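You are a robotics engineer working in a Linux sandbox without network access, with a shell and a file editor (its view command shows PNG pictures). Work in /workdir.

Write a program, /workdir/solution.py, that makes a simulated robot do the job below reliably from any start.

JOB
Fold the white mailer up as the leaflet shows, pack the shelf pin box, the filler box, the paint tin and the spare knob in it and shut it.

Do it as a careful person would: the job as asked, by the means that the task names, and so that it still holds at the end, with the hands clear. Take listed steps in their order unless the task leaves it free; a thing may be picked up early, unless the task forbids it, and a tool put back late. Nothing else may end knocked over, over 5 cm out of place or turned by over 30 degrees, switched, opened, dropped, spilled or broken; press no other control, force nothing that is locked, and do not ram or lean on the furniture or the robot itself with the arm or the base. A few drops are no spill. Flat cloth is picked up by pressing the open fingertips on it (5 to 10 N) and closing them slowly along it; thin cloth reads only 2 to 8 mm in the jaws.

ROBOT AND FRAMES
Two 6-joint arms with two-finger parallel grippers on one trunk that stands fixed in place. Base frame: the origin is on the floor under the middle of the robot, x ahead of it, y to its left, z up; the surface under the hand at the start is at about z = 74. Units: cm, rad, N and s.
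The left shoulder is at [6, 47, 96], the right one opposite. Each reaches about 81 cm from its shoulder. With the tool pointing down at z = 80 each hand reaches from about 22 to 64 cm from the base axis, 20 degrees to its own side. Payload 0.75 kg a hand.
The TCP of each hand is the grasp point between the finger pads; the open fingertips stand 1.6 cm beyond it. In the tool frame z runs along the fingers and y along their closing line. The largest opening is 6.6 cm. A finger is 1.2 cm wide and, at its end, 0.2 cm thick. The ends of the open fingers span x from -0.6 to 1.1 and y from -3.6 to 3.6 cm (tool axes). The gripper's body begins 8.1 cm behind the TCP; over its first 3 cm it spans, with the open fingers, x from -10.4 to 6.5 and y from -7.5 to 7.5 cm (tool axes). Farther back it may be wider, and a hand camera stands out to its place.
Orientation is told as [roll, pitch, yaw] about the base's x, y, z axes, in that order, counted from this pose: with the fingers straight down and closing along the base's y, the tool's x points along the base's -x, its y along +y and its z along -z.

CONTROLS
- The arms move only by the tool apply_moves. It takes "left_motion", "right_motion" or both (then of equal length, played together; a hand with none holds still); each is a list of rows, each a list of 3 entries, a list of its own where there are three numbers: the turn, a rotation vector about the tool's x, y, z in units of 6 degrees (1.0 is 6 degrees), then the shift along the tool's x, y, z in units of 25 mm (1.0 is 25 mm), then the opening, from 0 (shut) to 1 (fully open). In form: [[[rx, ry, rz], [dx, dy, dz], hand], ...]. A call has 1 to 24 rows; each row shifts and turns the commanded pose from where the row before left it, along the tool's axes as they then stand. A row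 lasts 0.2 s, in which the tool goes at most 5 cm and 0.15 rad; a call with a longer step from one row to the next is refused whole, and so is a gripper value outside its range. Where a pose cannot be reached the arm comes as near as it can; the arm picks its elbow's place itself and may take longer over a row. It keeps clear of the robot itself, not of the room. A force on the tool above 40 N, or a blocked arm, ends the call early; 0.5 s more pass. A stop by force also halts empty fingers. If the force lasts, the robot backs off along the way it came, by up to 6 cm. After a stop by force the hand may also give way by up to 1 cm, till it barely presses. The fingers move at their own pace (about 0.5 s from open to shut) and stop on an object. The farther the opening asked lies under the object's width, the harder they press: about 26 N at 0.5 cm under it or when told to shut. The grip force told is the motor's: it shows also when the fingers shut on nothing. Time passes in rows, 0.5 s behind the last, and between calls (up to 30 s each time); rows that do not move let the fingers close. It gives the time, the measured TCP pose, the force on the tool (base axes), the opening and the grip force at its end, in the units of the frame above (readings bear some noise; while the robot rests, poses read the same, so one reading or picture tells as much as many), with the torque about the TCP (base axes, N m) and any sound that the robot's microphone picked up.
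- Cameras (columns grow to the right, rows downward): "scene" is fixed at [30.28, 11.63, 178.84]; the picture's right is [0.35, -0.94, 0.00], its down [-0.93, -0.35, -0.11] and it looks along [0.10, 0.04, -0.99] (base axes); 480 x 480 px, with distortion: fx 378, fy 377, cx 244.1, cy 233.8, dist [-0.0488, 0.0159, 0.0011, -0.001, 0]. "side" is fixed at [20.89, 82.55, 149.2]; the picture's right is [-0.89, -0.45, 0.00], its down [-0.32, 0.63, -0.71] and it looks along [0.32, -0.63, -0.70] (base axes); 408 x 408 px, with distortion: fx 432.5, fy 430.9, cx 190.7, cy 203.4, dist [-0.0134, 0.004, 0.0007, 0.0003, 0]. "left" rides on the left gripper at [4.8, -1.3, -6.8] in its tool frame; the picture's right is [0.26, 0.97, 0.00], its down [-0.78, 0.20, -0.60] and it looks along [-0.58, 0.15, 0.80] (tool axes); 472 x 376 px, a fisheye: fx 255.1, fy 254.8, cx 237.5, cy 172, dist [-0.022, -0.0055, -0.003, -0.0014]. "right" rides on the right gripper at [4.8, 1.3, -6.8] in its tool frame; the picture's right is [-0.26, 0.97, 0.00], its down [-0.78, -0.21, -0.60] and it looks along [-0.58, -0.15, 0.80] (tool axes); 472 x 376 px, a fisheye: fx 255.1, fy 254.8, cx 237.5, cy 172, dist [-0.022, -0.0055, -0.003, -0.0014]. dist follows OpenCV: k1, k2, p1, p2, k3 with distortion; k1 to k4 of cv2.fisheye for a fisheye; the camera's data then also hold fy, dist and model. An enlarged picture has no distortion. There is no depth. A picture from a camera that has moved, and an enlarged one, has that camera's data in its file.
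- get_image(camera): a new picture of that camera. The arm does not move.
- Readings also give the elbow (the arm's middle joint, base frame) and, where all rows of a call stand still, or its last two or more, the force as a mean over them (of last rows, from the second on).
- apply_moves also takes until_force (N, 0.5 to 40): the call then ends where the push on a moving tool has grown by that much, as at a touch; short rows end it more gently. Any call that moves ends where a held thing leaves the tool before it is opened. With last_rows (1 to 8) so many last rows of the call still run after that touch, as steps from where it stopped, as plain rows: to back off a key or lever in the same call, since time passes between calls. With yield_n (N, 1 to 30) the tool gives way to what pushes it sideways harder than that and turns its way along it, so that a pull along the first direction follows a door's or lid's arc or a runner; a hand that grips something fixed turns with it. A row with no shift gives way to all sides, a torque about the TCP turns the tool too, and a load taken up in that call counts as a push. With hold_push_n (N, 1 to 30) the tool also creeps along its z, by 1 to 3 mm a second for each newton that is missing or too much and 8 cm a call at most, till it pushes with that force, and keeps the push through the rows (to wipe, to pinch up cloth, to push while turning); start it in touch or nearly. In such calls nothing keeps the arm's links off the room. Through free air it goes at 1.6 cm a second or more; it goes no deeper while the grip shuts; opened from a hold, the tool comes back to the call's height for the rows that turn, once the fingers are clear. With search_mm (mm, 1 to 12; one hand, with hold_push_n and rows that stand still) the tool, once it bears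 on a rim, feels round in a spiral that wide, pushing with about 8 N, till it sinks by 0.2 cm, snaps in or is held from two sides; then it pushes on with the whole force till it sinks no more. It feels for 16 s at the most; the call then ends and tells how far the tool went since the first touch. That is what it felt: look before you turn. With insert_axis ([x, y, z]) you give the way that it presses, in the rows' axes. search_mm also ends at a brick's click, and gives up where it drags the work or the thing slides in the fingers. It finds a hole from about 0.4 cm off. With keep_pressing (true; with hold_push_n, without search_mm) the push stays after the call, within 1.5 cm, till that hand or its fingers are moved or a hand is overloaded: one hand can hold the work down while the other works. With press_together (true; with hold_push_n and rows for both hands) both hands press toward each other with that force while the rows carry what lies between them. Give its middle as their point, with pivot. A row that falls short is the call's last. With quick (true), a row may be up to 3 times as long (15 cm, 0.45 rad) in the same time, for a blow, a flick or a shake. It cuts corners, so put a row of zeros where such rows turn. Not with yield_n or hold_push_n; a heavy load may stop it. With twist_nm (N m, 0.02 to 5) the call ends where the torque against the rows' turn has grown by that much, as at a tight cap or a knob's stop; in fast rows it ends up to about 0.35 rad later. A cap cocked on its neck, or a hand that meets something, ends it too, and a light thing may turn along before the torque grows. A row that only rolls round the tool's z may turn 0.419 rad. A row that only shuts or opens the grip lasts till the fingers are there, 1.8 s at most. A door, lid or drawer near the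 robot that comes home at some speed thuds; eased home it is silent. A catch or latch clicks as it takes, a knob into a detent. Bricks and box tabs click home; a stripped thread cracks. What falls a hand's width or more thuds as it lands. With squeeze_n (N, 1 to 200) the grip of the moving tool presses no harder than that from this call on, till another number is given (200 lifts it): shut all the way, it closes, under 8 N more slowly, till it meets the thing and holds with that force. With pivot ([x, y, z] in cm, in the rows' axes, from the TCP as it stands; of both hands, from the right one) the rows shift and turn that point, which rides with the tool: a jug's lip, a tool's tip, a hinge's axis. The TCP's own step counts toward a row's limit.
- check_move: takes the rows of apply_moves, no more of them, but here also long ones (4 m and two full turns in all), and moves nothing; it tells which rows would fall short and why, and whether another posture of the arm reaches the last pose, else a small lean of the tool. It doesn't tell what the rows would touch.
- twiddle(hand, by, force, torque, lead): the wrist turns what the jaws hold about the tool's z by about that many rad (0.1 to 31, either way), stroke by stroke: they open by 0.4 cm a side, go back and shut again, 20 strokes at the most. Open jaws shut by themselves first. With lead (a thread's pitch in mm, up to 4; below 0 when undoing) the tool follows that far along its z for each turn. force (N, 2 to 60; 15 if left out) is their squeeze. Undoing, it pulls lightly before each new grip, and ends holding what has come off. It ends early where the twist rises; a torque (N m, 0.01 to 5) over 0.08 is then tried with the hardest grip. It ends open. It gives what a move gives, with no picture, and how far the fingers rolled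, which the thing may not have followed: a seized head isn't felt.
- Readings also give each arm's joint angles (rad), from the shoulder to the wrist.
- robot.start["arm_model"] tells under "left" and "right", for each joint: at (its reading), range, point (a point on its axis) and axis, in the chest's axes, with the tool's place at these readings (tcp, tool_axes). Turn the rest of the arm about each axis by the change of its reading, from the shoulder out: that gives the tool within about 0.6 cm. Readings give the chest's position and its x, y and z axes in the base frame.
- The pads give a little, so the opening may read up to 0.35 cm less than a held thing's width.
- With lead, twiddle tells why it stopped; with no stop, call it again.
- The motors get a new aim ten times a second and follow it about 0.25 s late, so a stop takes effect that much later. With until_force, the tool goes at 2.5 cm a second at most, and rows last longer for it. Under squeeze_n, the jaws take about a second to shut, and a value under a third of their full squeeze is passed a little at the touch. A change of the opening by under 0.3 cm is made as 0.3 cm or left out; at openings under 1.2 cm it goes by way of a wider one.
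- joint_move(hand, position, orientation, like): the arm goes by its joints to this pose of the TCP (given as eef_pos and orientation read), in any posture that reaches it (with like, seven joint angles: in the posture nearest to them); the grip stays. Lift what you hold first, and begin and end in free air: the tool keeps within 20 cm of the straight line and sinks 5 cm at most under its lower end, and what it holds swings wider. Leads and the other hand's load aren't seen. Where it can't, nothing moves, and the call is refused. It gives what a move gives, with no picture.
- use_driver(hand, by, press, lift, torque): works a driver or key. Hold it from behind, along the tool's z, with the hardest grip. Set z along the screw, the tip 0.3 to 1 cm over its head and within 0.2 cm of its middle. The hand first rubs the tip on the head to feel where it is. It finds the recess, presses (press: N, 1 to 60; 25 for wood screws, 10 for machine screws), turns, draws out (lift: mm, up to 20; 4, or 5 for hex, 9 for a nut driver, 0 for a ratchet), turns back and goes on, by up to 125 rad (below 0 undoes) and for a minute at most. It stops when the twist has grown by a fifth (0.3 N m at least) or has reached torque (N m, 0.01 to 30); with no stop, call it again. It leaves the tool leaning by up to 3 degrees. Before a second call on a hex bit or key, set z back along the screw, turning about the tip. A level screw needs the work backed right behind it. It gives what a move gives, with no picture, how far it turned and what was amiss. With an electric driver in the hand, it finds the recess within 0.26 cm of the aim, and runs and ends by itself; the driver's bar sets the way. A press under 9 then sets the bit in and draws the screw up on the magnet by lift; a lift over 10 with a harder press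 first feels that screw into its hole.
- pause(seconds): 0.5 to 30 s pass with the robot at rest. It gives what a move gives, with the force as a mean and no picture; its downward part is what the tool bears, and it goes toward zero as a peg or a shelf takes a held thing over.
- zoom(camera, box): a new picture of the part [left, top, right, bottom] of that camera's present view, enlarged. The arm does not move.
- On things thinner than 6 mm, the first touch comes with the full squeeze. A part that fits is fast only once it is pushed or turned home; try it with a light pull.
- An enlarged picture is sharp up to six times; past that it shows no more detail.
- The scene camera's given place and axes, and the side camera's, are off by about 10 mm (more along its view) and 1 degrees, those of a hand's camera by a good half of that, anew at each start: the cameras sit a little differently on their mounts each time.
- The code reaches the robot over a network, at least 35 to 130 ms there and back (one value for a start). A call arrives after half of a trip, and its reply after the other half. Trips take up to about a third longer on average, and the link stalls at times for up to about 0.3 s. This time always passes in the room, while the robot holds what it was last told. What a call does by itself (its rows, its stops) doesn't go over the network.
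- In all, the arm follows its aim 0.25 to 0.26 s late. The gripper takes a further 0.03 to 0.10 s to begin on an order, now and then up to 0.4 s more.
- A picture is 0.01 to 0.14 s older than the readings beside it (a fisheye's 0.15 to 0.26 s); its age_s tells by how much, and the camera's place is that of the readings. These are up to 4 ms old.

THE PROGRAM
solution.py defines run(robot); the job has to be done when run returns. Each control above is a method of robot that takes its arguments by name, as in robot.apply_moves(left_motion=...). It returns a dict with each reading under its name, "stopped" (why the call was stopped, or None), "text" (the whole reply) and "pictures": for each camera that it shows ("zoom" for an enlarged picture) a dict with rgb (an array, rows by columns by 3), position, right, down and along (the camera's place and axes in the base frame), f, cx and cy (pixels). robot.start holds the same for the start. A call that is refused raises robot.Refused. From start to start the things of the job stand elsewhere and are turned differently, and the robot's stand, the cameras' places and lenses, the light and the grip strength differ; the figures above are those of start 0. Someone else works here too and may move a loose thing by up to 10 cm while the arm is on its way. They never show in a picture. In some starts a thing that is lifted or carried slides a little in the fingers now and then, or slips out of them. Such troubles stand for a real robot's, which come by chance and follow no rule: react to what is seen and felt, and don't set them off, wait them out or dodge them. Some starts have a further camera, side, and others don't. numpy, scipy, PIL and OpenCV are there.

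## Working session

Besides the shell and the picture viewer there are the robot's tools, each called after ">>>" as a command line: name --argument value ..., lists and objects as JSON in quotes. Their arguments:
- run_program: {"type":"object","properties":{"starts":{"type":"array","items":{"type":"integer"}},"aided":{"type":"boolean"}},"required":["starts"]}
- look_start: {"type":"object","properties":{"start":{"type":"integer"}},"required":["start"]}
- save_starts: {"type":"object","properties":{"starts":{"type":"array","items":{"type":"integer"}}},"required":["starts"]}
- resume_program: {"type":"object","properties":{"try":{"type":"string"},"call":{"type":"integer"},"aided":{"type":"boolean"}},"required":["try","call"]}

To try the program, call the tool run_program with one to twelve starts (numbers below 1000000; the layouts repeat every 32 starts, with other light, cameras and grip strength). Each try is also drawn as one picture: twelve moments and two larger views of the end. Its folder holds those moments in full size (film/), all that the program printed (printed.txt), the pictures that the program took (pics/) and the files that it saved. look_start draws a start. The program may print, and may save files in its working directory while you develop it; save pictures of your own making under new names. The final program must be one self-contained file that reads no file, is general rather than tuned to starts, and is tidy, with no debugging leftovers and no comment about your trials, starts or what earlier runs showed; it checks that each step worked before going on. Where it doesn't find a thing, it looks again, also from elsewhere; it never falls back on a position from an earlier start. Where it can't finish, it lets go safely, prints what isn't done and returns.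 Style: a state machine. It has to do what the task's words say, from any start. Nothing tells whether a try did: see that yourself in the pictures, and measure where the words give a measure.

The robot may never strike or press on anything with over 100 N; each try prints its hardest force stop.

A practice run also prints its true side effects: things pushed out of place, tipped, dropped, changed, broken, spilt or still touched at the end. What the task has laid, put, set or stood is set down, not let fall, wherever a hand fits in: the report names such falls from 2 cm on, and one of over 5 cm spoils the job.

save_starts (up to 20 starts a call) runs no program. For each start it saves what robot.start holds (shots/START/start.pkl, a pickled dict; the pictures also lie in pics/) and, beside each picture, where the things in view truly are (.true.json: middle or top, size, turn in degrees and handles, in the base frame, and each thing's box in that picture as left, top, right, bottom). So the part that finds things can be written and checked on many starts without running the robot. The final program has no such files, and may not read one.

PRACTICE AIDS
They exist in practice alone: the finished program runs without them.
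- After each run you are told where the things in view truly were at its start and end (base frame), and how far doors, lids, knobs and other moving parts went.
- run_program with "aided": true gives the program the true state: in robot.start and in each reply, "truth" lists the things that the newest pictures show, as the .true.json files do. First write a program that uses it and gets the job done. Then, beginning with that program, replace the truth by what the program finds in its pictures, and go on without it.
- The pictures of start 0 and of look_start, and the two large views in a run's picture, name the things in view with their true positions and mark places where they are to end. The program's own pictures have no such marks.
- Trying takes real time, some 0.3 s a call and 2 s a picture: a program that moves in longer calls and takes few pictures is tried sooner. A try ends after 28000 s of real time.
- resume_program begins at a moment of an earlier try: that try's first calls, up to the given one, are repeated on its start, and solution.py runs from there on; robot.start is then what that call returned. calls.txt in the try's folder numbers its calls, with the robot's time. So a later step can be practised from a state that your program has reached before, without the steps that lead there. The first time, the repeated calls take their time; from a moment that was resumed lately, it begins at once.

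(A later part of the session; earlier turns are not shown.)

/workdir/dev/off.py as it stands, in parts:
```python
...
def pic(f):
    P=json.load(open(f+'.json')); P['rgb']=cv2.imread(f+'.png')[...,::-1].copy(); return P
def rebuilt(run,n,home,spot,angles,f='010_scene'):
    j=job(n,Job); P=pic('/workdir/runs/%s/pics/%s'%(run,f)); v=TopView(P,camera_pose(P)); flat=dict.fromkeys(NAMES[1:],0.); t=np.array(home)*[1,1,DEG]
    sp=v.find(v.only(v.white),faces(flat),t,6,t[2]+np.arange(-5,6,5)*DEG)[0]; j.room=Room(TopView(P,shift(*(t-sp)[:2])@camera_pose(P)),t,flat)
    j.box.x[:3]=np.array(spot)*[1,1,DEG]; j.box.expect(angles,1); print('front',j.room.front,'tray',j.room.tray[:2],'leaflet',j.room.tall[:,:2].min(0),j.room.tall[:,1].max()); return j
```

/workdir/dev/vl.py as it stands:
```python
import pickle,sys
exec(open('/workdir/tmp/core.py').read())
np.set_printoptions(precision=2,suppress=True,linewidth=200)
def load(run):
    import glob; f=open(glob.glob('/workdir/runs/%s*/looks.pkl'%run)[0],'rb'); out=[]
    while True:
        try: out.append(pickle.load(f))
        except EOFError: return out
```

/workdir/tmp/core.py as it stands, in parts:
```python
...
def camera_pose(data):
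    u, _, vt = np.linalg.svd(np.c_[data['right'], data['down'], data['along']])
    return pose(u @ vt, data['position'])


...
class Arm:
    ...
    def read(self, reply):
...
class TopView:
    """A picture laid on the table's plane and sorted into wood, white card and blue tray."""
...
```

View /workdir/runs/101_start164/film.png

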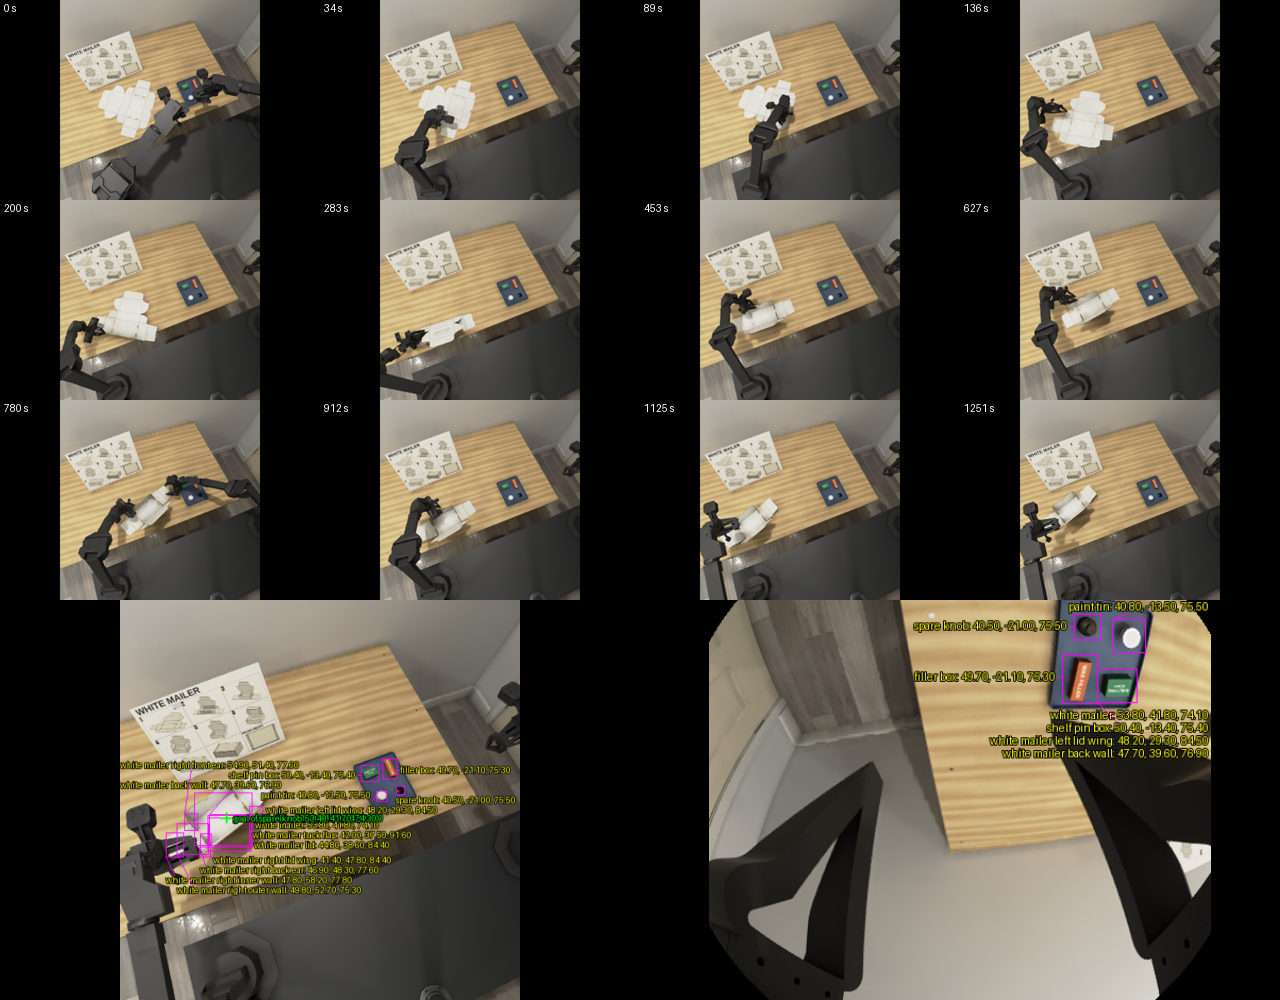

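```bash
cd /workdir && ls runs/101_start164/pics | grep scene; cat src/[1-8]*.py > tmp/core.py; cat > dev/q2.py <<'E'
exec(open('/workdir/dev/off.py').read())
ims=[]
for run in ('100_start132','101_start164'):
    j=rebuilt(run,4,(48.7,24.7,-35),(53.8,41.8,110),{})
    P=pic('/workdir/runs/%s/pics/010_scene'%run); v=TopView(P,camera_pose(P))
    a=np.clip(v.rgb,0,255).astype(np.uint8); b=a.copy(); b[v.white]=(255,255,0); b[j.room.taken]=(255,0,0)
    ims.append(np.hstack([a[::-1,::-1],b[::-1,::-1]]))
cv2.imwrite('/workdir/tmp/pk.png',cv2.resize(np.vstack(ims)[...,::-1],None,fx=2,fy=2))
E
OMP_NUM_THREADS=1 python dev/q2.py
```

```text
000_scene.json
000_scene.png
010_scene.json
010_scene.png
front 27.5 tray [ 45. -17.] leaflet [30.  9.] 60.0
front 27.0 tray [ 43.5 -17. ] leaflet [30. -3.] 60.0
```

View /workdir/tmp/pk.png

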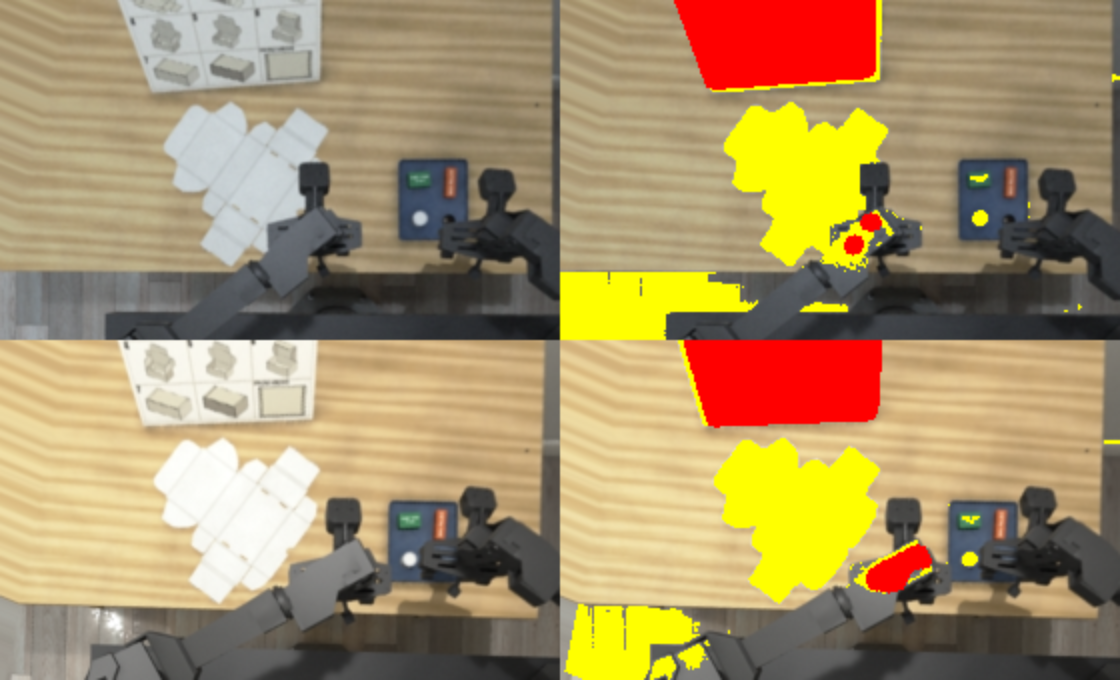

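```bash
cd /workdir && grep -n "def arm_outline" -A14 src/*.py; grep -n "def outline" -A6 src/*.py; grep -n "Room(\|TopView(" src/*.py; grep -n "def body_corners" -B22 -A10 src/*.py | cut -c1-200
```

```text
src/10_kin.py:210:def arm_outline(side, q, gap):
src/10_kin.py-211-    """Points on an arm and its hand, for the other arm to keep clear of."""
src/10_kin.py-212-    elbow, wrist = elbow_and_wrist(side, q)
src/10_kin.py-213-    corners = np.vstack([body_corners(side), finger_corners(gap)])
src/10_kin.py-214-    spine = np.vstack([np.linspace(SHOULDER[side], elbow, 8), np.linspace(elbow, wrist, 10)])
src/10_kin.py-215-    return np.vstack([apply(forward(side, q), corners), *(spine + 4 * e for e in np.vstack([np.eye(3), -np.eye(3)]))])
src/10_kin.py-216-
src/10_kin.py-217-
src/10_kin.py-218-def segment_distance(a, b, points):
src/10_kin.py-219-    length = np.linalg.norm(b - a, axis=-1, keepdims=True)
src/10_kin.py-220-    way = (b - a) / length
src/10_kin.py-221-    along = way @ points.T - dot(a, way)
src/10_kin.py-222-    square = (points ** 2).sum(1) - 2 * a @ points.T + dot(a, a)
src/10_kin.py-223-    return np.sqrt(abs(square - along ** 2 + (along - np.clip(along, 0, length)) ** 2))
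src/40_arm.py:206:    def outline(self):
src/40_arm.py-207-        return arm_outline(self.side, self.q + self.offset, self.gap)
src/40_arm.py-208-
src/40_arm.py-209-
src/40_arm.py-210-# ---------------------------------------------------------------- keeping track of the mailer
src/40_arm.py-211-
src/40_arm.py-212-LEAST_SHARE = .5    # of the edges that a picture should show
--
src/75_pack.py:48:    def outline(self, size=None):
src/75_pack.py-49-        length, width, height = size or self.size
src/75_pack.py-50-        ring = COMPASS if length == width else COMPASS / abs(COMPASS).max(1, keepdims=True)
src/75_pack.py-51-        return np.vstack([np.insert(ring * [length / 2, width / 2], 2, z, 1) for z in (0, height)])
src/75_pack.py-52-
src/75_pack.py-53-    def turns(self):
src/75_pack.py-54-        """The turns about the upright that leave its shape as it is."""
--
src/75_pack.py:106:    def outline(self, size=None):
src/75_pack.py-107-        points = super().outline(size)
src/75_pack.py-108-        if (size or self.size) == self.sizes[0]:
src/75_pack.py-109-            points = np.where(points[:, 2:] > 0, points * [.57, .57, 1], points + .55 * EZ)
src/75_pack.py-110-        return points
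src/75_pack.py-111-
src/75_pack.py-112-    def grip_height(self):
src/40_arm.py:270:            view = TopView(picture, arm.pose() @ arm.mount)
src/60_hands.py:182:        view = TopView(picture, shift(*self.skew) @ camera_pose(picture))
src/60_hands.py:186:        self.room = Room(view, spot, box.angles)
src/60_hands.py:191:        self.room = Room(TopView(picture, shift(*self.skew) @ camera_pose(picture)), box.spot, box.angles)
src/75_pack.py:243:        view, was = TopView(picture, camera), self.room.tray
src/10_kin.py-178-
src/10_kin.py-179-
src/10_kin.py-180-def columns(points):
src/10_kin.py-181-    return np.ascontiguousarray(np.moveaxis(points, -1, 0), np.float32)
src/10_kin.py-182-
src/10_kin.py-183-
src/10_kin.py-184-def body_distance(side, points, back=0.):
src/10_kin.py-185-    """From points in the hand's frame to the hand without its fingers, or to the room it needs to draw back so far."""
src/10_kin.py-186-    points = columns(points)
src/10_kin.py-187-    return np.min([outside(*(np.maximum(low - v, v - high) for v, low, high in zip(points, *box)))
src/10_kin.py-188-                   for box in (hand_boxes(side) - [back * EZ, 0 * EZ]).tolist()], 0)
src/10_kin.py-189-
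src/10_kin.py-190-
src/10_kin.py-191-def finger_distance(points, gap, closing=False):
src/10_kin.py-192-    """From points in the hand's frame to the fingers, or to all the room that they sweep in closing."""
src/10_kin.py-193-    x, y, z = columns(points)
src/10_kin.py-194-    y, depth = abs(y) - float(gap) / 2, np.clip(-z, 0, 6.5)
src/10_kin.py-195-    across = np.maximum(y - .2 - .42 * depth, -np.inf if closing else .096 * depth - y)
src/10_kin.py-196-    return outside(np.maximum(x - .2 * depth, -x - .35 * depth) - .5, across, np.maximum(z, -z - 10))
src/10_kin.py-197-
src/10_kin.py-198-
src/10_kin.py-199-@functools.lru_cache()
src/10_kin.py:200:def body_corners(side):
src/10_kin.py-201-    return np.array([[box[i, 0], box[j, 1], box[k, 2]] for box in hand_boxes(side)
src/10_kin.py-202-                     for i in (0, 1) for j in (0, 1) for k in (0, 1)])
src/10_kin.py-203-
src/10_kin.py-204-
src/10_kin.py-205-def finger_corners(gap):
src/10_kin.py-206-    return np.array([[x, s * (gap / 2 + y), z] for s in (1, -1)
src/10_kin.py-207-                     for x, y, z in ((-.5, 0, 0), (.5, 0, 0), (-2.2, 2.9, -6.5), (1.5, 2.9, -6.5))])
src/10_kin.py-208-
src/10_kin.py-209-
src/10_kin.py-210-def arm_outline(side, q, gap):
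```

```bash
cd /workdir && cat src/75_pack.py
```

```text
# ---------------------------------------------------------------- the things to pack

WOOD = np.array([1.15, .97, .72])    # the table's colour in white light
PEEK = 6.5    # how far short of its grip a hand stops for a close look
COMPASS = np.c_[np.cos(np.arange(24) * 15 * DEG), np.sin(np.arange(24) * 15 * DEG)]


def tints(picture, camera, clear, bare):
    """How warm, how green and how bright each pixel is, gauged by the wood at the bare points of the table."""
    rgb = cv2.GaussianBlur(picture['rgb'].astype(np.float32), (0, 0), 1.2)
    pixels = 6 * np.unique(np.round(project(picture, camera, bare[np.linalg.norm(bare - camera[:3, 3], axis=1) < 55]) / 6), axis=0)
    wood = np.vstack([sample(rgb, pixels)[sample(clear, pixels) > .99], 200 * WOOD]) + 1
    wood = np.where(wood[:, 1:2] > 248, 1.85 * wood[:, 2:] * WOOD, wood)    # of overexposed wood only the blue tells anything
    wood = wood[wood[:, 0] > .6 * np.percentile(wood[:, 0], 80)]
    rgb = np.log(rgb / np.median(wood[np.argsort(wood[:, 2] / wood[:, 0])[:len(wood) * 3 // 4 + 1]], 0) * WOOD + .03)
    return rgb[..., 0] - rgb[..., 2], rgb[..., 1] - rgb[..., ::2].mean(2), rgb.mean(2)


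class Item:
    """A thing to pack. Its frame lies under its middle, with x along it; sizes lists the ways in which it can lie."""

    def __init__(self, name, sizes, slot, colours, level):
        self.name, self.sizes, self.colours, self.level = name, sizes, colours, level
        self.slot = pose(spin(2, np.pi / 2), (*slot, 2 * HALF))
        self.size, self.frame, self.packed = sizes[0], None, False
        self.last, self.missed = None, []    # where it was seen last, and where a close look did not show it
        self.slack = 0.                      # how much of the room round the fingers is given up to get at it

    @property
    def round(self):
        return self.size[0] == self.size[1]

    @property
    def upended(self):
        return self.size[2] > 5

    def misses(self, point):
        return sum(np.linalg.norm(point[:2] - place) < 3 for place in self.missed)

    def opening(self, grip):
        return min(OPEN, self.size[int(abs(grip[1, 1]) > .5)] + 2.3 - min(self.slack, .9))

    def fits(self, gap):
        return gap < OPEN - .3 and any(abs(gap - width) < .7 for width in self.size[:2])

    def outline(self, size=None):
        length, width, height = size or self.size
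        ring = COMPASS if length == width else COMPASS / abs(COMPASS).max(1, keepdims=True)
        return np.vstack([np.insert(ring * [length / 2, width / 2], 2, z, 1) for z in (0, height)])

    def turns(self):
        """The turns about the upright that leave its shape as it is."""
        return pose(spin(2, np.arange(0, 360, 20 if self.round else 180) * DEG))

    def grips(self):
        """The hand's possible poses in the thing's frame."""
        turns = [spin(2, turn * DEG) @ spin(0, aside * DEG) @ spin(1, lean * DEG) @ DOWN
                 for turn in range(0, 360, 20 if self.round else 180)
                 for aside in ((0,) if self.round else (-7, 0, 7)) for lean in range(-40, 41, 5)]
        return [pose(R, self.grip_height() * EZ + .4 * R[:, 2]) for R in turns]

    def grip_height(self):
        return max(1, self.size[2] - 1.2)

    def blobs(self, tint, clear):
        """The pixels of each patch that has this thing's colour."""
        for mask in self.colours(*tint):
            mask = cv2.morphologyEx((mask * clear).astype(np.uint8), cv2.MORPH_CLOSE, disc(3))
            cv2.drawContours(mask, [c for c in cv2.findContours(mask, cv2.RETR_LIST, cv2.CHAIN_APPROX_NONE)[0] if len(c) < 100], -1, 1, 3)
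            count, labels, stats, _ = cv2.connectedComponentsWithStats(opened(mask, 9).astype(np.uint8))
            for k in range(1, count):
                if 120 < stats[k, 4] < 15000 and self.level[0] < np.median(tint[2][labels == k]) < self.level[1]:
                    yield np.argwhere(labels == k)[:, ::-1]

    def find(self, picture, camera, clear, tint, near, room):
        """Fits the thing's silhouette to each such patch on the table and takes the best and nearest fit, if it is good."""
        table, fits = project(picture, camera, GRID).reshape(-1, 2), []
        for blob in self.blobs(tint, clear):
            start = GRID.reshape(-1, 3)[np.linalg.norm(table - blob.mean(0), axis=1).argmin()]
            extent, scale = (blob @ COMPASS.T).max(0), np.linalg.norm(start - camera[:3, 3]) / picture['f']
            away, area = np.linalg.norm(start[:2] - near[:2]), len(blob) * scale ** 2 / (self.sizes[0][0] * self.sizes[0][1])
            if away > 28 or start[0] < room.front - 2 or not .3 < area < 2.2:
                continue
            start = start + TRAY_FLOOR * under_tray(room.tray, [start])[0] * EZ
            for size, yaw in itertools.product(self.sizes, (0, .8, 1.6, 2.4)):
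                def frame(z):
                    return pose(spin(2, yaw + z[3]), start + z[:3])

                def misfit(z):
                    pixels = project(picture, camera, apply(frame(z), self.outline(size)))
                    return np.r_[((pixels @ COMPASS.T).max(0) + z[4] - extent) * scale, 1.5 * z[2], .3 * z[4]]
                fit = least_squares(misfit, np.zeros(5), max_nfev=15)
                odd = .12 * (size != self.sizes[0]) + .006 * away + .05 * self.misses(start)
                fits.append((np.sqrt(fit.cost / 12) + odd, size, frame(fit.x)))
        error, size, frame = min(fits, key=lambda fit: fit[0], default=(np.inf, None, None))
        if error < .35:
            self.size, self.frame, self.last, self.error = size, frame, frame[:3, 3], error
        return error < .35


class Knob(Item):
    """Stands on its wide head, with its narrow foot up."""

    def outline(self, size=None):
        points = super().outline(size)
        if (size or self.size) == self.sizes[0]:
            points = np.where(points[:, 2:] > 0, points * [.57, .57, 1], points + .55 * EZ)
        return points

    def grip_height(self):
        return .65 if self.size == self.sizes[0] else 1

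    def fits(self, gap):
        return .7 < gap < 3.5


def make_items():
    def plain(warm, green, level):
        return (warm > np.where(level > -.3, -.22, -.14)) & (abs(green) < .12) & ((warm < .32) | (level < -1.5))

    def lettered(mask, speck=1):
        return [mask, cv2.morphologyEx(opened(mask, speck).astype(np.uint8), cv2.MORPH_CLOSE, disc(13))]

    def silver(warm, green, level):
        mask = plain(warm, green, level)
        return lettered(mask, 5) + [mask & (warm < .1), mask & (warm < .2) & (level > -.2)]    # white card is warmer, or in shade

    def orange(warm, green, _):
        sure = warm - 4 * green > .6
        return [sure, binary_propagation(sure, mask=warm > -.08)]

    return [Item('paint tin', [(3.5, 3.5, 2.2), (3.5, 2.2, 3.5)], (-.5, 2.5), silver, (-.85, 9)),
            Knob('spare knob', [(3, 3, 2.2), (2.8, 2.2, 2.7)], (-.4, -1.5), lambda *c: [plain(*c), plain(*c) & (c[2] < -1.3)], (-9, -.75)),
            Item('filler box', [(7.2, 2.4, 1.8), (7.2, 1.8, 2.4), (2.4, 1.8, 7.2)], (-4.2, .1), orange, (-9, 9)),
            Item('shelf pin box', [(5.2, 3.6, 2), (5.2, 2, 3.6), (3.6, 2, 5.2)], (3.8, -.2), lambda *c: lettered(c[1] > .17), (-9, 9))]


def lean_of(grip):
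    return tuple(grip[2, :2].round(2))


def pick_poses(frames, grip):
    """Where the hand looks from, where it grips and how far it lifts."""
    at = frames @ grip
    return np.stack([at @ shift(z=-PEEK), at, shift(z=7) @ at], -3)


def jointly(a, b):
    """The ease of two steps together, which is a little under that of the harder one."""
    return np.where(np.minimum(a, b) > 0, a * b / (np.hypot(a, b) + 1e-9), np.minimum(a, b))


class Packer(Folder):

    def __init__(self, robot):
        super().__init__(robot)
        self.items = make_items()
        self.carried = None    # the hand's side, the thing and where it was gripped

    def place_strokes(self, item, side):
        """The ways in which a hand can lower the thing into its slot."""
        others = [apply(other.slot, other.outline()) for other in self.items if other.packed]
        strokes, gap = [], item.size[1] + .5
        for grip in item.grips():
            T = shift(z=.2) @ item.slot @ grip
            stroke = Stroke([shift(0, -5, 10) @ T, shift(z=7.5) @ T, T], gap, self.box.angles, ('floor',), grip=grip)
            stroke.ease = min([stroke.clearance(side) - .3] + [finger_distance(apply(inv(T), p), gap).min() + .5 for p in others])
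            if stroke.ease > 0:
                strokes.append(stroke)
        return strokes

    def clutter(self, item):
        """Points on everything around the thing, and under what overhangs."""
        rim = along_lines([np.vstack([TRAY, TRAY[:1]])[:, :2] * .97], 1)[0] + 1.25 * EZ
        mailer, mesh = card(self.box.angles), np.array([1.8, 1.8, 2])
        mailer = np.unique(np.round(np.vstack([mailer, mailer * [1, 1, .5]]) / mesh).astype(int), axis=0) * mesh
        return np.vstack([apply(on_table(self.room.tray), rim), self.room.tall[self.room.tall[:, 1] < 30], apply(self.box.frame, mailer)]
                         + [apply(other.frame, other.outline()[::2]) for other in self.items if other is not item and other.frame is not None])

    def pick_ease(self, arm, item, frames, grip, clutter):
        """How easily the arm takes the thing so from each of the frames, in each of its turns (negative: not at all)."""
        poses = pick_poses(frames[..., None, :, :] @ item.turns(), grip)
        ease = np.minimum(reach_margin(arm.side, poses, 1) - .03, .25) * 4
        if (ease > 0).any():
            near = apply(inv(poses[ease > 0, 1]), clutter)
            fingers, body = finger_distance(near, item.opening(grip), closing=True), body_distance(arm.side, near, PEEK)
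            room = np.minimum(fingers + item.slack / 4, (body - 1.5) / 2).min(-1)
            over = arm_distance(arm.side, inverse(arm.side, poses[ease > 0, :2]), clutter[clutter[:, 2] > TABLE + 5]).min(-1)
            ease[ease > 0] = np.min([ease[ease > 0], room, (over - 1) / 2], 0)
        return ease

    def best_pick(self, arm, item, frame, grip, clutter):
        """The best of those for one frame, and the frame turned to suit."""
        ease = self.pick_ease(arm, item, frame, grip, clutter)
        return ease.max(), frame @ item.turns()[ease.argmax()]

    def place_options(self, arm, item):
        """For each lean of the grip, the arm's easiest way to lower the thing into its slot, and how easy it is."""
        frame = self.box.frame
        options = [(min(4 * (self.margin(arm, stroke, frame) - .03), .3 + stroke.ease), stroke) for stroke in self.place_strokes(item, arm.side)]
        options = sorted([option for option in options if option[0] > 0 and self.is_free(arm, option[1], frame)], key=lambda option: option[0])
        return list({lean_of(stroke.grip): (ease, stroke) for ease, stroke in options}.values())

    def best_transfer(self, arm, item, options, clutter):
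        """The arm's easiest way to pack the thing: its ease, its stroke and the frame to pick from."""
        ways = [(jointly(ease, pick_ease), stroke, turned) for ease, stroke in options
                for pick_ease, turned in [self.best_pick(arm, item, item.frame, stroke.grip, clutter)]]
        return max(ways, key=lambda way: way[0] + .3 * way[1].ease * (way[0] > 0), default=(-1, None, None))

    def best_relay(self, giver, item, options, clutter):
        """How this arm can set the thing down for the other to pack: the frame to pick from, the grip and that place."""
        for turn in (0, np.pi / 2)[:1 + (item.size[0] < OPEN - 1 and item.slack > .5)]:    # by its ends, it barely fits the jaws
            grips = pose(spin(2, turn)) @ list({lean_of(grip): grip for grip in item.grips() if abs(grip[1, 1]) > .999}.values())
            picks = [(ease, frame, grip) for grip in grips for ease, frame in [self.best_pick(giver, item, item.frame, grip, clutter)] if ease > 0]
            if picks and options:
                break
        else:
            return None
        spots = np.meshgrid(np.arange(self.room.front + 6, 52, 2), np.arange(-16, 21, 2), np.arange(0, 1 if item.round else 180, 30) * DEG)
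        places = shift(z=.2) @ on_table(np.stack(spots, -1).reshape(-1, 3))
        beside = abs(apply(inv(places), clutter[clutter[:, 2] < TABLE + 5])[..., :2]) - np.divide(item.size[:2], 2)
        places = places[np.maximum(*columns(beside)).min(1) > max(1.3, 2.2 - 1.5 * item.slack)]
        eases = np.max([jointly(ease, self.pick_ease(giver.partner, item, places, stroke.grip, clutter).max(1)) for ease, stroke in options], 0)
        places, eases = places[eases > .09], eases[eases > .09]
        if not len(places):
            return None
        eases = np.array([jointly(jointly(eases, ease), self.pick_ease(giver, item, places, grip, clutter).max(1)) for ease, _, grip in picks])
        i, k = np.unravel_index((eases + .5 * (eases > 0) * [[abs(grip[2, 2])] for _, _, grip in picks]).argmax(), eases.shape)
        _, frame, grip = picks[i]
        return (frame, grip, self.best_pick(giver, item, places[k], grip, clutter)[1]) if eases[i, k] > 0 else None

    def spot_items(self, arm, items, near):
        """Takes a picture with this hand; gives those of the things that it shows."""
        picture = arm.picture()
        view = picture, arm.pose() @ arm.mount, clear_of_fingers(picture, arm.mount)
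        tint = tints(*view, GRID[(self.room.free > 3) & (abs(GRID[..., 0] - self.room.front - 21) < 18)])
        self.spot_tray(*view, tint[0])
        return [item for item in items if item.find(*view, tint, near, self.room)]

    def spot_tray(self, picture, camera, clear, warm):
        view, was = TopView(picture, camera), self.room.tray
        evidence = view.seen * sample(clear * (warm < -.3) - clear * (warm > .3), view.pixels)
        spot, score = view.find(evidence, [TRAY], was, 14, was[2] + np.arange(-30, 31, 3) * DEG)
        if score > .52:
            self.room.place_tray(spot)

    def seek(self, item):
        """Looks for a thing where it was last, in the tray, and all round; one that is nowhere else fell into the mailer."""
        tray = self.room.tray[:2]
        last = tray if item.last is None else item.last[:2]
        for place in [last, tray, *(last + 11 * COMPASS[::4]), self.box.spot[:2], *(last + 24 * COMPASS[2::4])]:
            arm = self.right if place[1] < 6 else self.left
            poses = self.vantages(arm, np.r_[place, TABLE], 29, 34)[0]
            if len(poses):
                self.make_room(arm)
                self.travel(arm, min(poses[:25], key=lambda T: (T @ arm.mount)[2, :3] @ SIGHT), OPEN, 1)
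                if item in self.spot_items(arm, [other for other in self.items if other.frame is None and not other.packed], place):
                    return
        item.packed = item.last is not None and self.over_mailer(item.last, 2)
        if not item.packed:
            item.missed = []
            raise Trouble('the %s is not in sight' % item.name)

    def take(self, arm, item, frame, grip):
        """Looks at the thing from close by and picks it up; False if it has to be planned for anew."""
        self.make_room(arm)
        for _ in range(4):
            self.travel(arm, pick_poses(frame, grip)[0], OPEN, 1)
            if not self.spot_items(arm, [item], frame[:, 3]):
                item.missed.append(frame[:2, 3])
                if item.misses(frame[:, 3]) > 2:    # it has been seen here again and again from farther off
                    break
                item.frame = None
            if item.frame is None or item.upended:
                return False
            aimed_at, frame = frame, min(item.frame @ item.turns(), key=lambda F: np.linalg.norm(F[:3, 0] - frame[:3, 0]))
            if np.linalg.norm(gap_between(aimed_at, frame) * [1, 1, 1, 5, 5, 5]) < 1.5:
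                break
            if self.pick_ease(arm, item, frame, grip, self.clutter(item))[0] < -.15:
                return False
        _, at, lifted = pick_poses(frame, grip)
        item.frame = None
        for T in (at @ shift(z=-2.5), at):
            arm.line(T, item.opening(grip), speed=1.2)
            if not arm.settle():
                raise Trouble('something is in the way to the %s' % item.name)
        arm.jaws(0, 10, 7)
        if not item.fits(arm.gap):
            raise Trouble('the %s is not between the fingers' % item.name)
        arm.gripping, item.offset = True, shift(*(inv(at) @ arm.pose())[:3, 3] * [1, 0, 1])
        self.carried = arm.side, item, at
        self.note('taken', arm=arm, snap=False)
        arm.line(lifted)
        return True

    def put_down(self, arm, item, poses):
        """Goes down through the poses and lets go, making sure first that the thing is still held."""
        for T, speed in zip(poses[-2:], (2, 1)):
            bore = arm.force[2]
            arm.line(T @ item.offset, speed=speed)
            if not item.fits(arm.gap):
                raise Trouble('the %s has slipped out' % item.name)
            if arm.force[2] < max(bore, 0) + 10:
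                arm.settle()
        arm.gripping, self.carried = False, None
        arm.jaws(arm.gap + .8)
        self.note('put', arm=arm)
        arm.line(shift(z=8) @ arm.aimed_pose())

    def put_back(self):
        """After trouble on the way: sets a thing that is still held down where it came from, or notes where it fell."""
        side, item, at = self.carried
        arm = self.arms[side]
        arm.wait(1)
        item.last, item.missed = arm.pose()[:3, 3], []
        if item.fits(arm.gap):
            arm.resync()
            arm.gripping, item.last = True, at[:3, 3]
            self.travel(arm, shift(z=7) @ at, 0, 1)
            self.put_down(arm, item, [shift(z=7) @ at, at])
        self.carried = None

    def tip_over(self, item, clutter):
        """Lays a box that has come to stand on its end flat again, with one finger of the open hand."""
        ways = []
        for arm, grip, toward in itertools.product(self.arms.values(), item.grips(), (-6, 6)):
            frames = item.frame @ np.array([np.eye(4), shift(0, toward, 1.6)])
            ease = self.pick_ease(arm, item, frames, grip, clutter)[:, 0].min()
            ways.append((jointly(ease, np.linalg.norm(clutter[:, :2] - frames[1, :2, 3], axis=1).min() / 10), arm, frames @ grip))
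        ease, arm, (first, last) = max(ways, key=lambda way: way[0])
        if ease > 0:
            self.make_room(arm)
            self.travel(arm, first @ shift(z=-PEEK), OPEN, 1)
            item.frame = None
            for T in (first, last, shift(z=7) @ last):
                arm.line(T, speed=1.2)
        return ease > 0

    def over_mailer(self, point, margin=0.):
        return within(PANELS['floor'].outline, apply(inv(self.box.frame), [point])[:, :2], -margin)[0]

    def pack(self, item):
        """Takes the thing a step nearer to its slot: finds it, packs it, hands it over or brings the mailer to suit."""
        if item.frame is None:
            return self.seek(item)
        clutter = self.clutter(item)
        if item.upended and self.tip_over(item, clutter):
            return
        options = {arm: [] if item.upended else self.place_options(arm, item) for arm in self.arms.values()}
        (ease, stroke, frame), arm = max([(self.best_transfer(arm, item, options[arm], clutter), arm) for arm in options],
                                         key=lambda way: way[0][0])
        if ease > 0:
            if self.take(arm, item, frame, stroke.grip):
                self.travel(arm, self.box.frame @ stroke.poses[0], 0, 1)
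                self.box.disturb(.4, 1.5)
                if not self.box.look(arm):
                    self.box.disturb(3, 8)
                    self.overview(arm)
                    self.travel(arm, self.box.frame @ stroke.poses[0], 0, 1)
                self.put_down(arm, item, self.box.frame @ stroke.poses)
                item.packed = True
            return
        if self.over_mailer(item.frame[:3, 3]):
            item.slot, item.frame, item.packed = inv(self.box.frame) @ item.frame, None, True
            return
        for arm in (self.right, self.left):
            way = self.best_relay(arm, item, options[arm.partner], clutter)
            if way:
                frame, grip, place = way
                if self.take(arm, item, frame, grip):
                    poses = pick_poses(place, grip)[:0:-1]
                    self.travel(arm, poses[0], 0, 1)
                    self.put_down(arm, item, poses)
                    item.frame = place
                return
        strokes = self.place_strokes(item, 'left')
        item.frame, item.slack = None if item.slack else item.frame, item.slack + .3
        self.make_room(self.left)
        self.bring(strokes, self.suitable(strokes) * (SPOTS[..., 1] > min(self.box.spot[1] + 9, 36)))
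```

```bash
cd /workdir && cat dev/ed.py; cat dev/fake.py | head -80; cat dev/hook.py | head -70; head -14 runs/101_start164/calls.txt | cut -c1-160; ls shots | wc -l
```

```text
def sub(f,a,b,c=1):
    f='/workdir/'+f; s=open(f).read(); assert a in s,(f,a); open(f,'w').write(s.replace(a,b,c))
def cut(f,a,b,new):
    f='/workdir/'+f; s=open(f).read(); i=s.index(a); j=s.index(b,i) if b else len(s); open(f,'w').write(s[:i]+new+s[j:])
K,M,V,A,R,P,H,F,HK='src/10_kin.py src/20_model.py src/30_vision.py src/40_arm.py src/45_room.py src/50_plan.py src/60_hands.py src/70_fold.py dev/hook.py'.split()
PK='src/75_pack.py'; LD='src/78_lid.py'; J='src/80_job.py'
"""kinematic stand-in, only to catch python errors before a real try"""
import sys,pickle,json,runpy,os,numpy as np
sys.path.insert(0,'/workdir/dev')
import lib0 as L
class Fake:
    class Refused(Exception): pass
    fake=True; pried=22
    def __init__(s,n):
        s.start=pickle.load(open(f'/workdir/shots/{n}/start.pkl','rb')); T={}
        for c in ('scene','side','left','right'):
            for t in json.load(open(f'/workdir/shots/{n}/pics/000_{c}.true.json'))['things']: T[t['name']]=t
        t=T['white mailer']; s.home=np.array([*t['centre'][:2],t['yaw']*L.D])
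        for t in T.values():
            if 'now' in t: t['now']=json.loads(os.environ.get('NOW','{}')).get(t['name'][13:],0)
            if t['name']=='white mailer' and 'AT' in os.environ: a=json.loads(os.environ['AT']); t['centre']=a[:2]+[74.1]; t['yaw']=a[2]
        s.start['truth']=list(T.values()); s.st=dict(s.start); s.st['pictures']={}
        s.p={h:np.array(s.start[h+'_eef_pos']) for h in('left','right')}; s.R={h:L.rpy(s.start[h+'_orientation']) for h in s.p}; s.n=0
    def out(s):
        s.n+=1
        for h in s.p:
            s.st[h+'_eef_pos']=list(s.p[h]); s.st[h+'_orientation']=list(L.to_rpy(s.R[h])); q=L.ik(h,s.p[h],s.R[h])
            if q is None: print('FAKE unreachable',h,s.p[h])
            elif s.st[h+'_joint angles'][5]>0 and (q[4]>2.19 or q[4]<.08 or abs(q[3])>3.05 or abs(q[5])>3.05 or q[2]>3.1): print('FAKE limit',h,q)
        return dict(s.st)
    def apply_moves(s,**k):
        for h in s.p:
            rows=k.get(h+'_motion') or []
            assert len(rows)<=24
            for r,d,g in rows:
                assert np.linalg.norm(d)<=2 and np.linalg.norm(r)*6*L.D<=.15 and 0<=g<=1,(r,d,g)
                s.p[h]=s.p[h]+s.R[h]@d*2.5; s.R[h]=s.R[h]@L.rv(np.array(r)*6*L.D); s.st[h+'_opening']=max(.2,g*6.59); s.st['time']+=.2
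        return s.out()
    def joint_move(s,hand,position,orientation,like=None): s.st[hand+'_joint angles']=like; s.st['stopped']=None; s.p[hand]=np.array(position); s.R[hand]=L.rpy(orientation); return s.out()
    def check_move(s,**k): return {"text":"ok","stopped":None}
    def pause(s,seconds): return s.out()
    def get_image(s,camera): return {'pictures':{camera:s.start['pictures'][camera]},'stopped':None}
    def zoom(s,camera,box): return {'pictures':{'zoom':s.start['pictures'][camera]},'stopped':None}
if 'COV' in os.environ:
    import atexit; HIT=set(); m=sys.monitoring; m.use_tool_id(1,'c')
    def hit(code,line):
        if code.co_filename.endswith('fuzzed.py'): HIT.add(line)
        return m.DISABLE
    m.register_callback(1,m.events.LINE,hit); m.set_events(1,m.events.LINE); atexit.register(lambda:open('/workdir/tmp/cov.txt','a').write(' '.join(map(str,HIT))+'\n'))
os.makedirs(os.environ.get('WD','/workdir/tmp'),exist_ok=True); os.chdir(os.environ.get('WD','/workdir/tmp')); f=Fake(int(sys.argv[1])); runpy.run_path(os.environ.get('SOL','/workdir/solution.py'))['run'](f); print('FAKE ok',f.n,'calls',f.st['time'])


# ======== dev hook
import pickle, os
np.set_printoptions(precision=2,suppress=True,linewidth=200)
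TN={'front':'front wall','back':'back wall','lid':'lid','tuck':'tuck flap'}
for s_,w_ in(('L','left'),('R','right')):
    TN.update({'front ear '+s_:w_+' front ear','back ear '+s_:w_+' back ear','wing '+s_:w_+' lid wing','outer '+s_:w_+' outer wall','top '+s_:w_+' wall top','inner '+s_:w_+' inner wall'})
SN={k:''.join(w[0] for w in k.split()) if ' ' in k else k[0].upper() for k in TN}
_print=print; LOG=open('log.txt','w')
BASE_=globals().get('BASE',0)
def print(*a,**k): _print(*a,**k,file=LOG,flush=True)
OPT=dict(truth=False,looks=False,snap=True,say=True)
class Spy:
    def __init__(s,r):
        s.r=r; s.start=r.start; s.Refused=r.Refused; s.truth={}; s.fresh=set(); s.t=0; s.n=0; s.fake=getattr(r,'fake',0) is True; s.take(r.start)
        if 'left_eef_pos' not in s.start: s.start=s.pause(seconds=.5)
    def take(s,r):
        s.t=r.get('time',s.t)
        if 'right_torque' in r: s.last=r
        if r.get('truth'): s.fresh={t['name'] for t in r['truth']}
        for t in r.get('truth',[]): s.truth[t['name']]=t
        for w in r.get('text','').splitlines() if 'left_torque' in r and not s.fake else ():
            if w.strip() and not re.match(r'time:|left_|right_|chest|heard|.*joints allow|stops so far|.*\.png',w): print('  TEXT',s.n,w[:260])
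        if OPT.get('calls') and 'left_torque' in r: print('  call',s.n,r['time'],r['left_joint angles'],r['left_wrist_force'])
        for w in re.findall(r'(?im)^.*(?:sound|click|heard|thud).*$',r.get('text','')): print('  SOUND',s.n,w[:150])
        return r
    def __getattr__(s,k):
        def f(**a): s.n+=1; return s.take(getattr(s.r,k)(**a))
        return f
    def angles(s): return {k:s.truth['white mailer '+v]['now'] for k,v in TN.items() if 'white mailer '+v in s.truth}
    def spot(s): t=s.truth['white mailer']; return np.array([*t['centre'][:2],t['yaw']*DEG])
    def say(s):
        if 'white mailer' not in s.truth: return ''
        t=s.truth['white mailer']
        return 'TRUE %s %.0f%s '%(t['centre'],t['yaw'],' tilt %d'%t['tilt'] if t['tilt'] else '')+' '.join('%s=%.0f%s'%(SN[k],v,'' if 'white mailer '+TN[k] in s.fresh else '?') for k,v in s.angles().items() if abs(v)>1.5 and not(JOB and k in JOB[0].box.locked and 78<v<102))
IMS=[]
def keep(im,tag=''):
    im=cv2.resize(np.ascontiguousarray(im[...,::-1]),(300,int(300*im.shape[0]/im.shape[1])),interpolation=cv2.INTER_AREA); im=np.vstack([im,np.zeros((300-im.shape[0],300,3),np.uint8)])
    cv2.putText(im,'%d %s'%(len(IMS),tag),(3,14),0,.5,(0,0,255),1); IMS.append(im); k=(len(IMS)-1)//16; L=IMS[16*k:]
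    cv2.imwrite('m%s.png'%(k or ''),np.vstack([np.hstack((L+[L[0]*0]*3)[i:i+4]) for i in range(0,len(L),4)]))
def drawn(P,f):
    im=P['rgb'].copy()
    for u,g in zip(f['pixels'],f['good']) if f else (): cv2.circle(im,tuple(int(v+.5) for v in u),1,(0,200,0) if g>.2 else (255,0,0),-1)
    return im
_fit,_look=Tracker.search,Tracker.look
def fit_(s,arm,P):
    s.was=s.frame; f=_fit(s,arm,P); s.last=(P,f); a=f['fitter'] if f else EdgeFit(P,*s.prior(arm,s.hand(arm))); s.args=dict(picture=P,camera=a.camera,pivot=a.pivot,angles=dict(a.angles),spread=a.spread); return f
DUMP=open('looks.pkl','wb')
FZ=np.random.default_rng(int(os.environ['FUZZ'])) if os.environ.get('FUZZ') else None
def fuzz(s,r):
    j=JOB[0]; s.x[:3]+=np.minimum(s.slide,[1,1,.1])*.6*FZ.normal(size=3); r.r.pried=FZ.uniform(20,30)
    for k,v in s.angles.items():
        if s.doubt[k]>8 and v!=12 and k not in s.locked and not(k=='lid' and v>80): s.angles[k]=v+FZ.normal()*2-6*(k in('front','back') and v==41)
    if FZ.random()<.012 and not j.holding and r.n>20 and traceback.extract_stack()[-3].name=='look':
        for _ in range(50):
            a=FZ.uniform(0,7); t=s.spot+np.r_[np.array([np.cos(a),np.sin(a)])*FZ.uniform(4,10),FZ.normal()*.2]
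            if j.room.margin(s.angles,on_table(t))>-1: s.x[:3]=t; print('MOVED',t/[1,1,DEG]); LIMIT['troubles']+=1; raise Unseen('moved')
def look_(s,arm,*a):
    r=arm.robot
    if r.fake and FZ: fuzz(s,r)
    if r.fake: s.slide=np.zeros(3); s.outcomes=[]; s.doubt=dict.fromkeys(s.doubt,1); s.angles={k:(r.r.pried if v==12 else v) for k,v in s.angles.items()}; return True
    ok=_look(s,arm,*a); P,f=s.last
    T={k:v for k,v in r.angles().items() if 'white mailer '+TN[k] in r.fresh}
    if OPT['looks'] or not ok or any(abs(s.angles[k]-v)>8 and s.doubt[k]<3 and k not in s.locked for k,v in T.items()): keep(drawn(P,f),'look %d'%r.n)
    if OPT['say'] or not ok: print('  look%d%s %s %.2f/%d est %s %.0f'%(r.n,arm.side[0],'' if ok else 'FAIL',f['share'] if f else 0,f['good'].sum() if f else 0,s.x[:2].round(1),wrap(s.x[2])/DEG),' '.join('%s=%.0f~%.0f'%(SN[k],v,s.doubt[k]) for k,v in s.angles.items() if k not in s.locked and (abs(v-T.get(k,v))>3 if T else abs(v)>1.5)),r.say())
    rec=dict(s.args,truth=T,n=r.n,side=arm.side,frame=s.was,spot=r.spot() if 'white mailer' in r.fresh else None)
    pickle.dump(rec,DUMP); DUMP.flush(); save()
    return ok
Tracker.search,Tracker.look=fit_,look_
1 0.8 s joint_move
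2 2.1 s apply_moves
3 3.2 s pause
4 3.3 s get_image
5 4.2 s joint_move
6 5.4 s apply_moves
7 6.6 s pause
8 6.8 s get_image
9 6.9 s get_image
10 9.9 s apply_moves
11 12.3 s apply_moves
12 14.5 s apply_moves
13 15.6 s pause
14 15.7 s get_image
133
```

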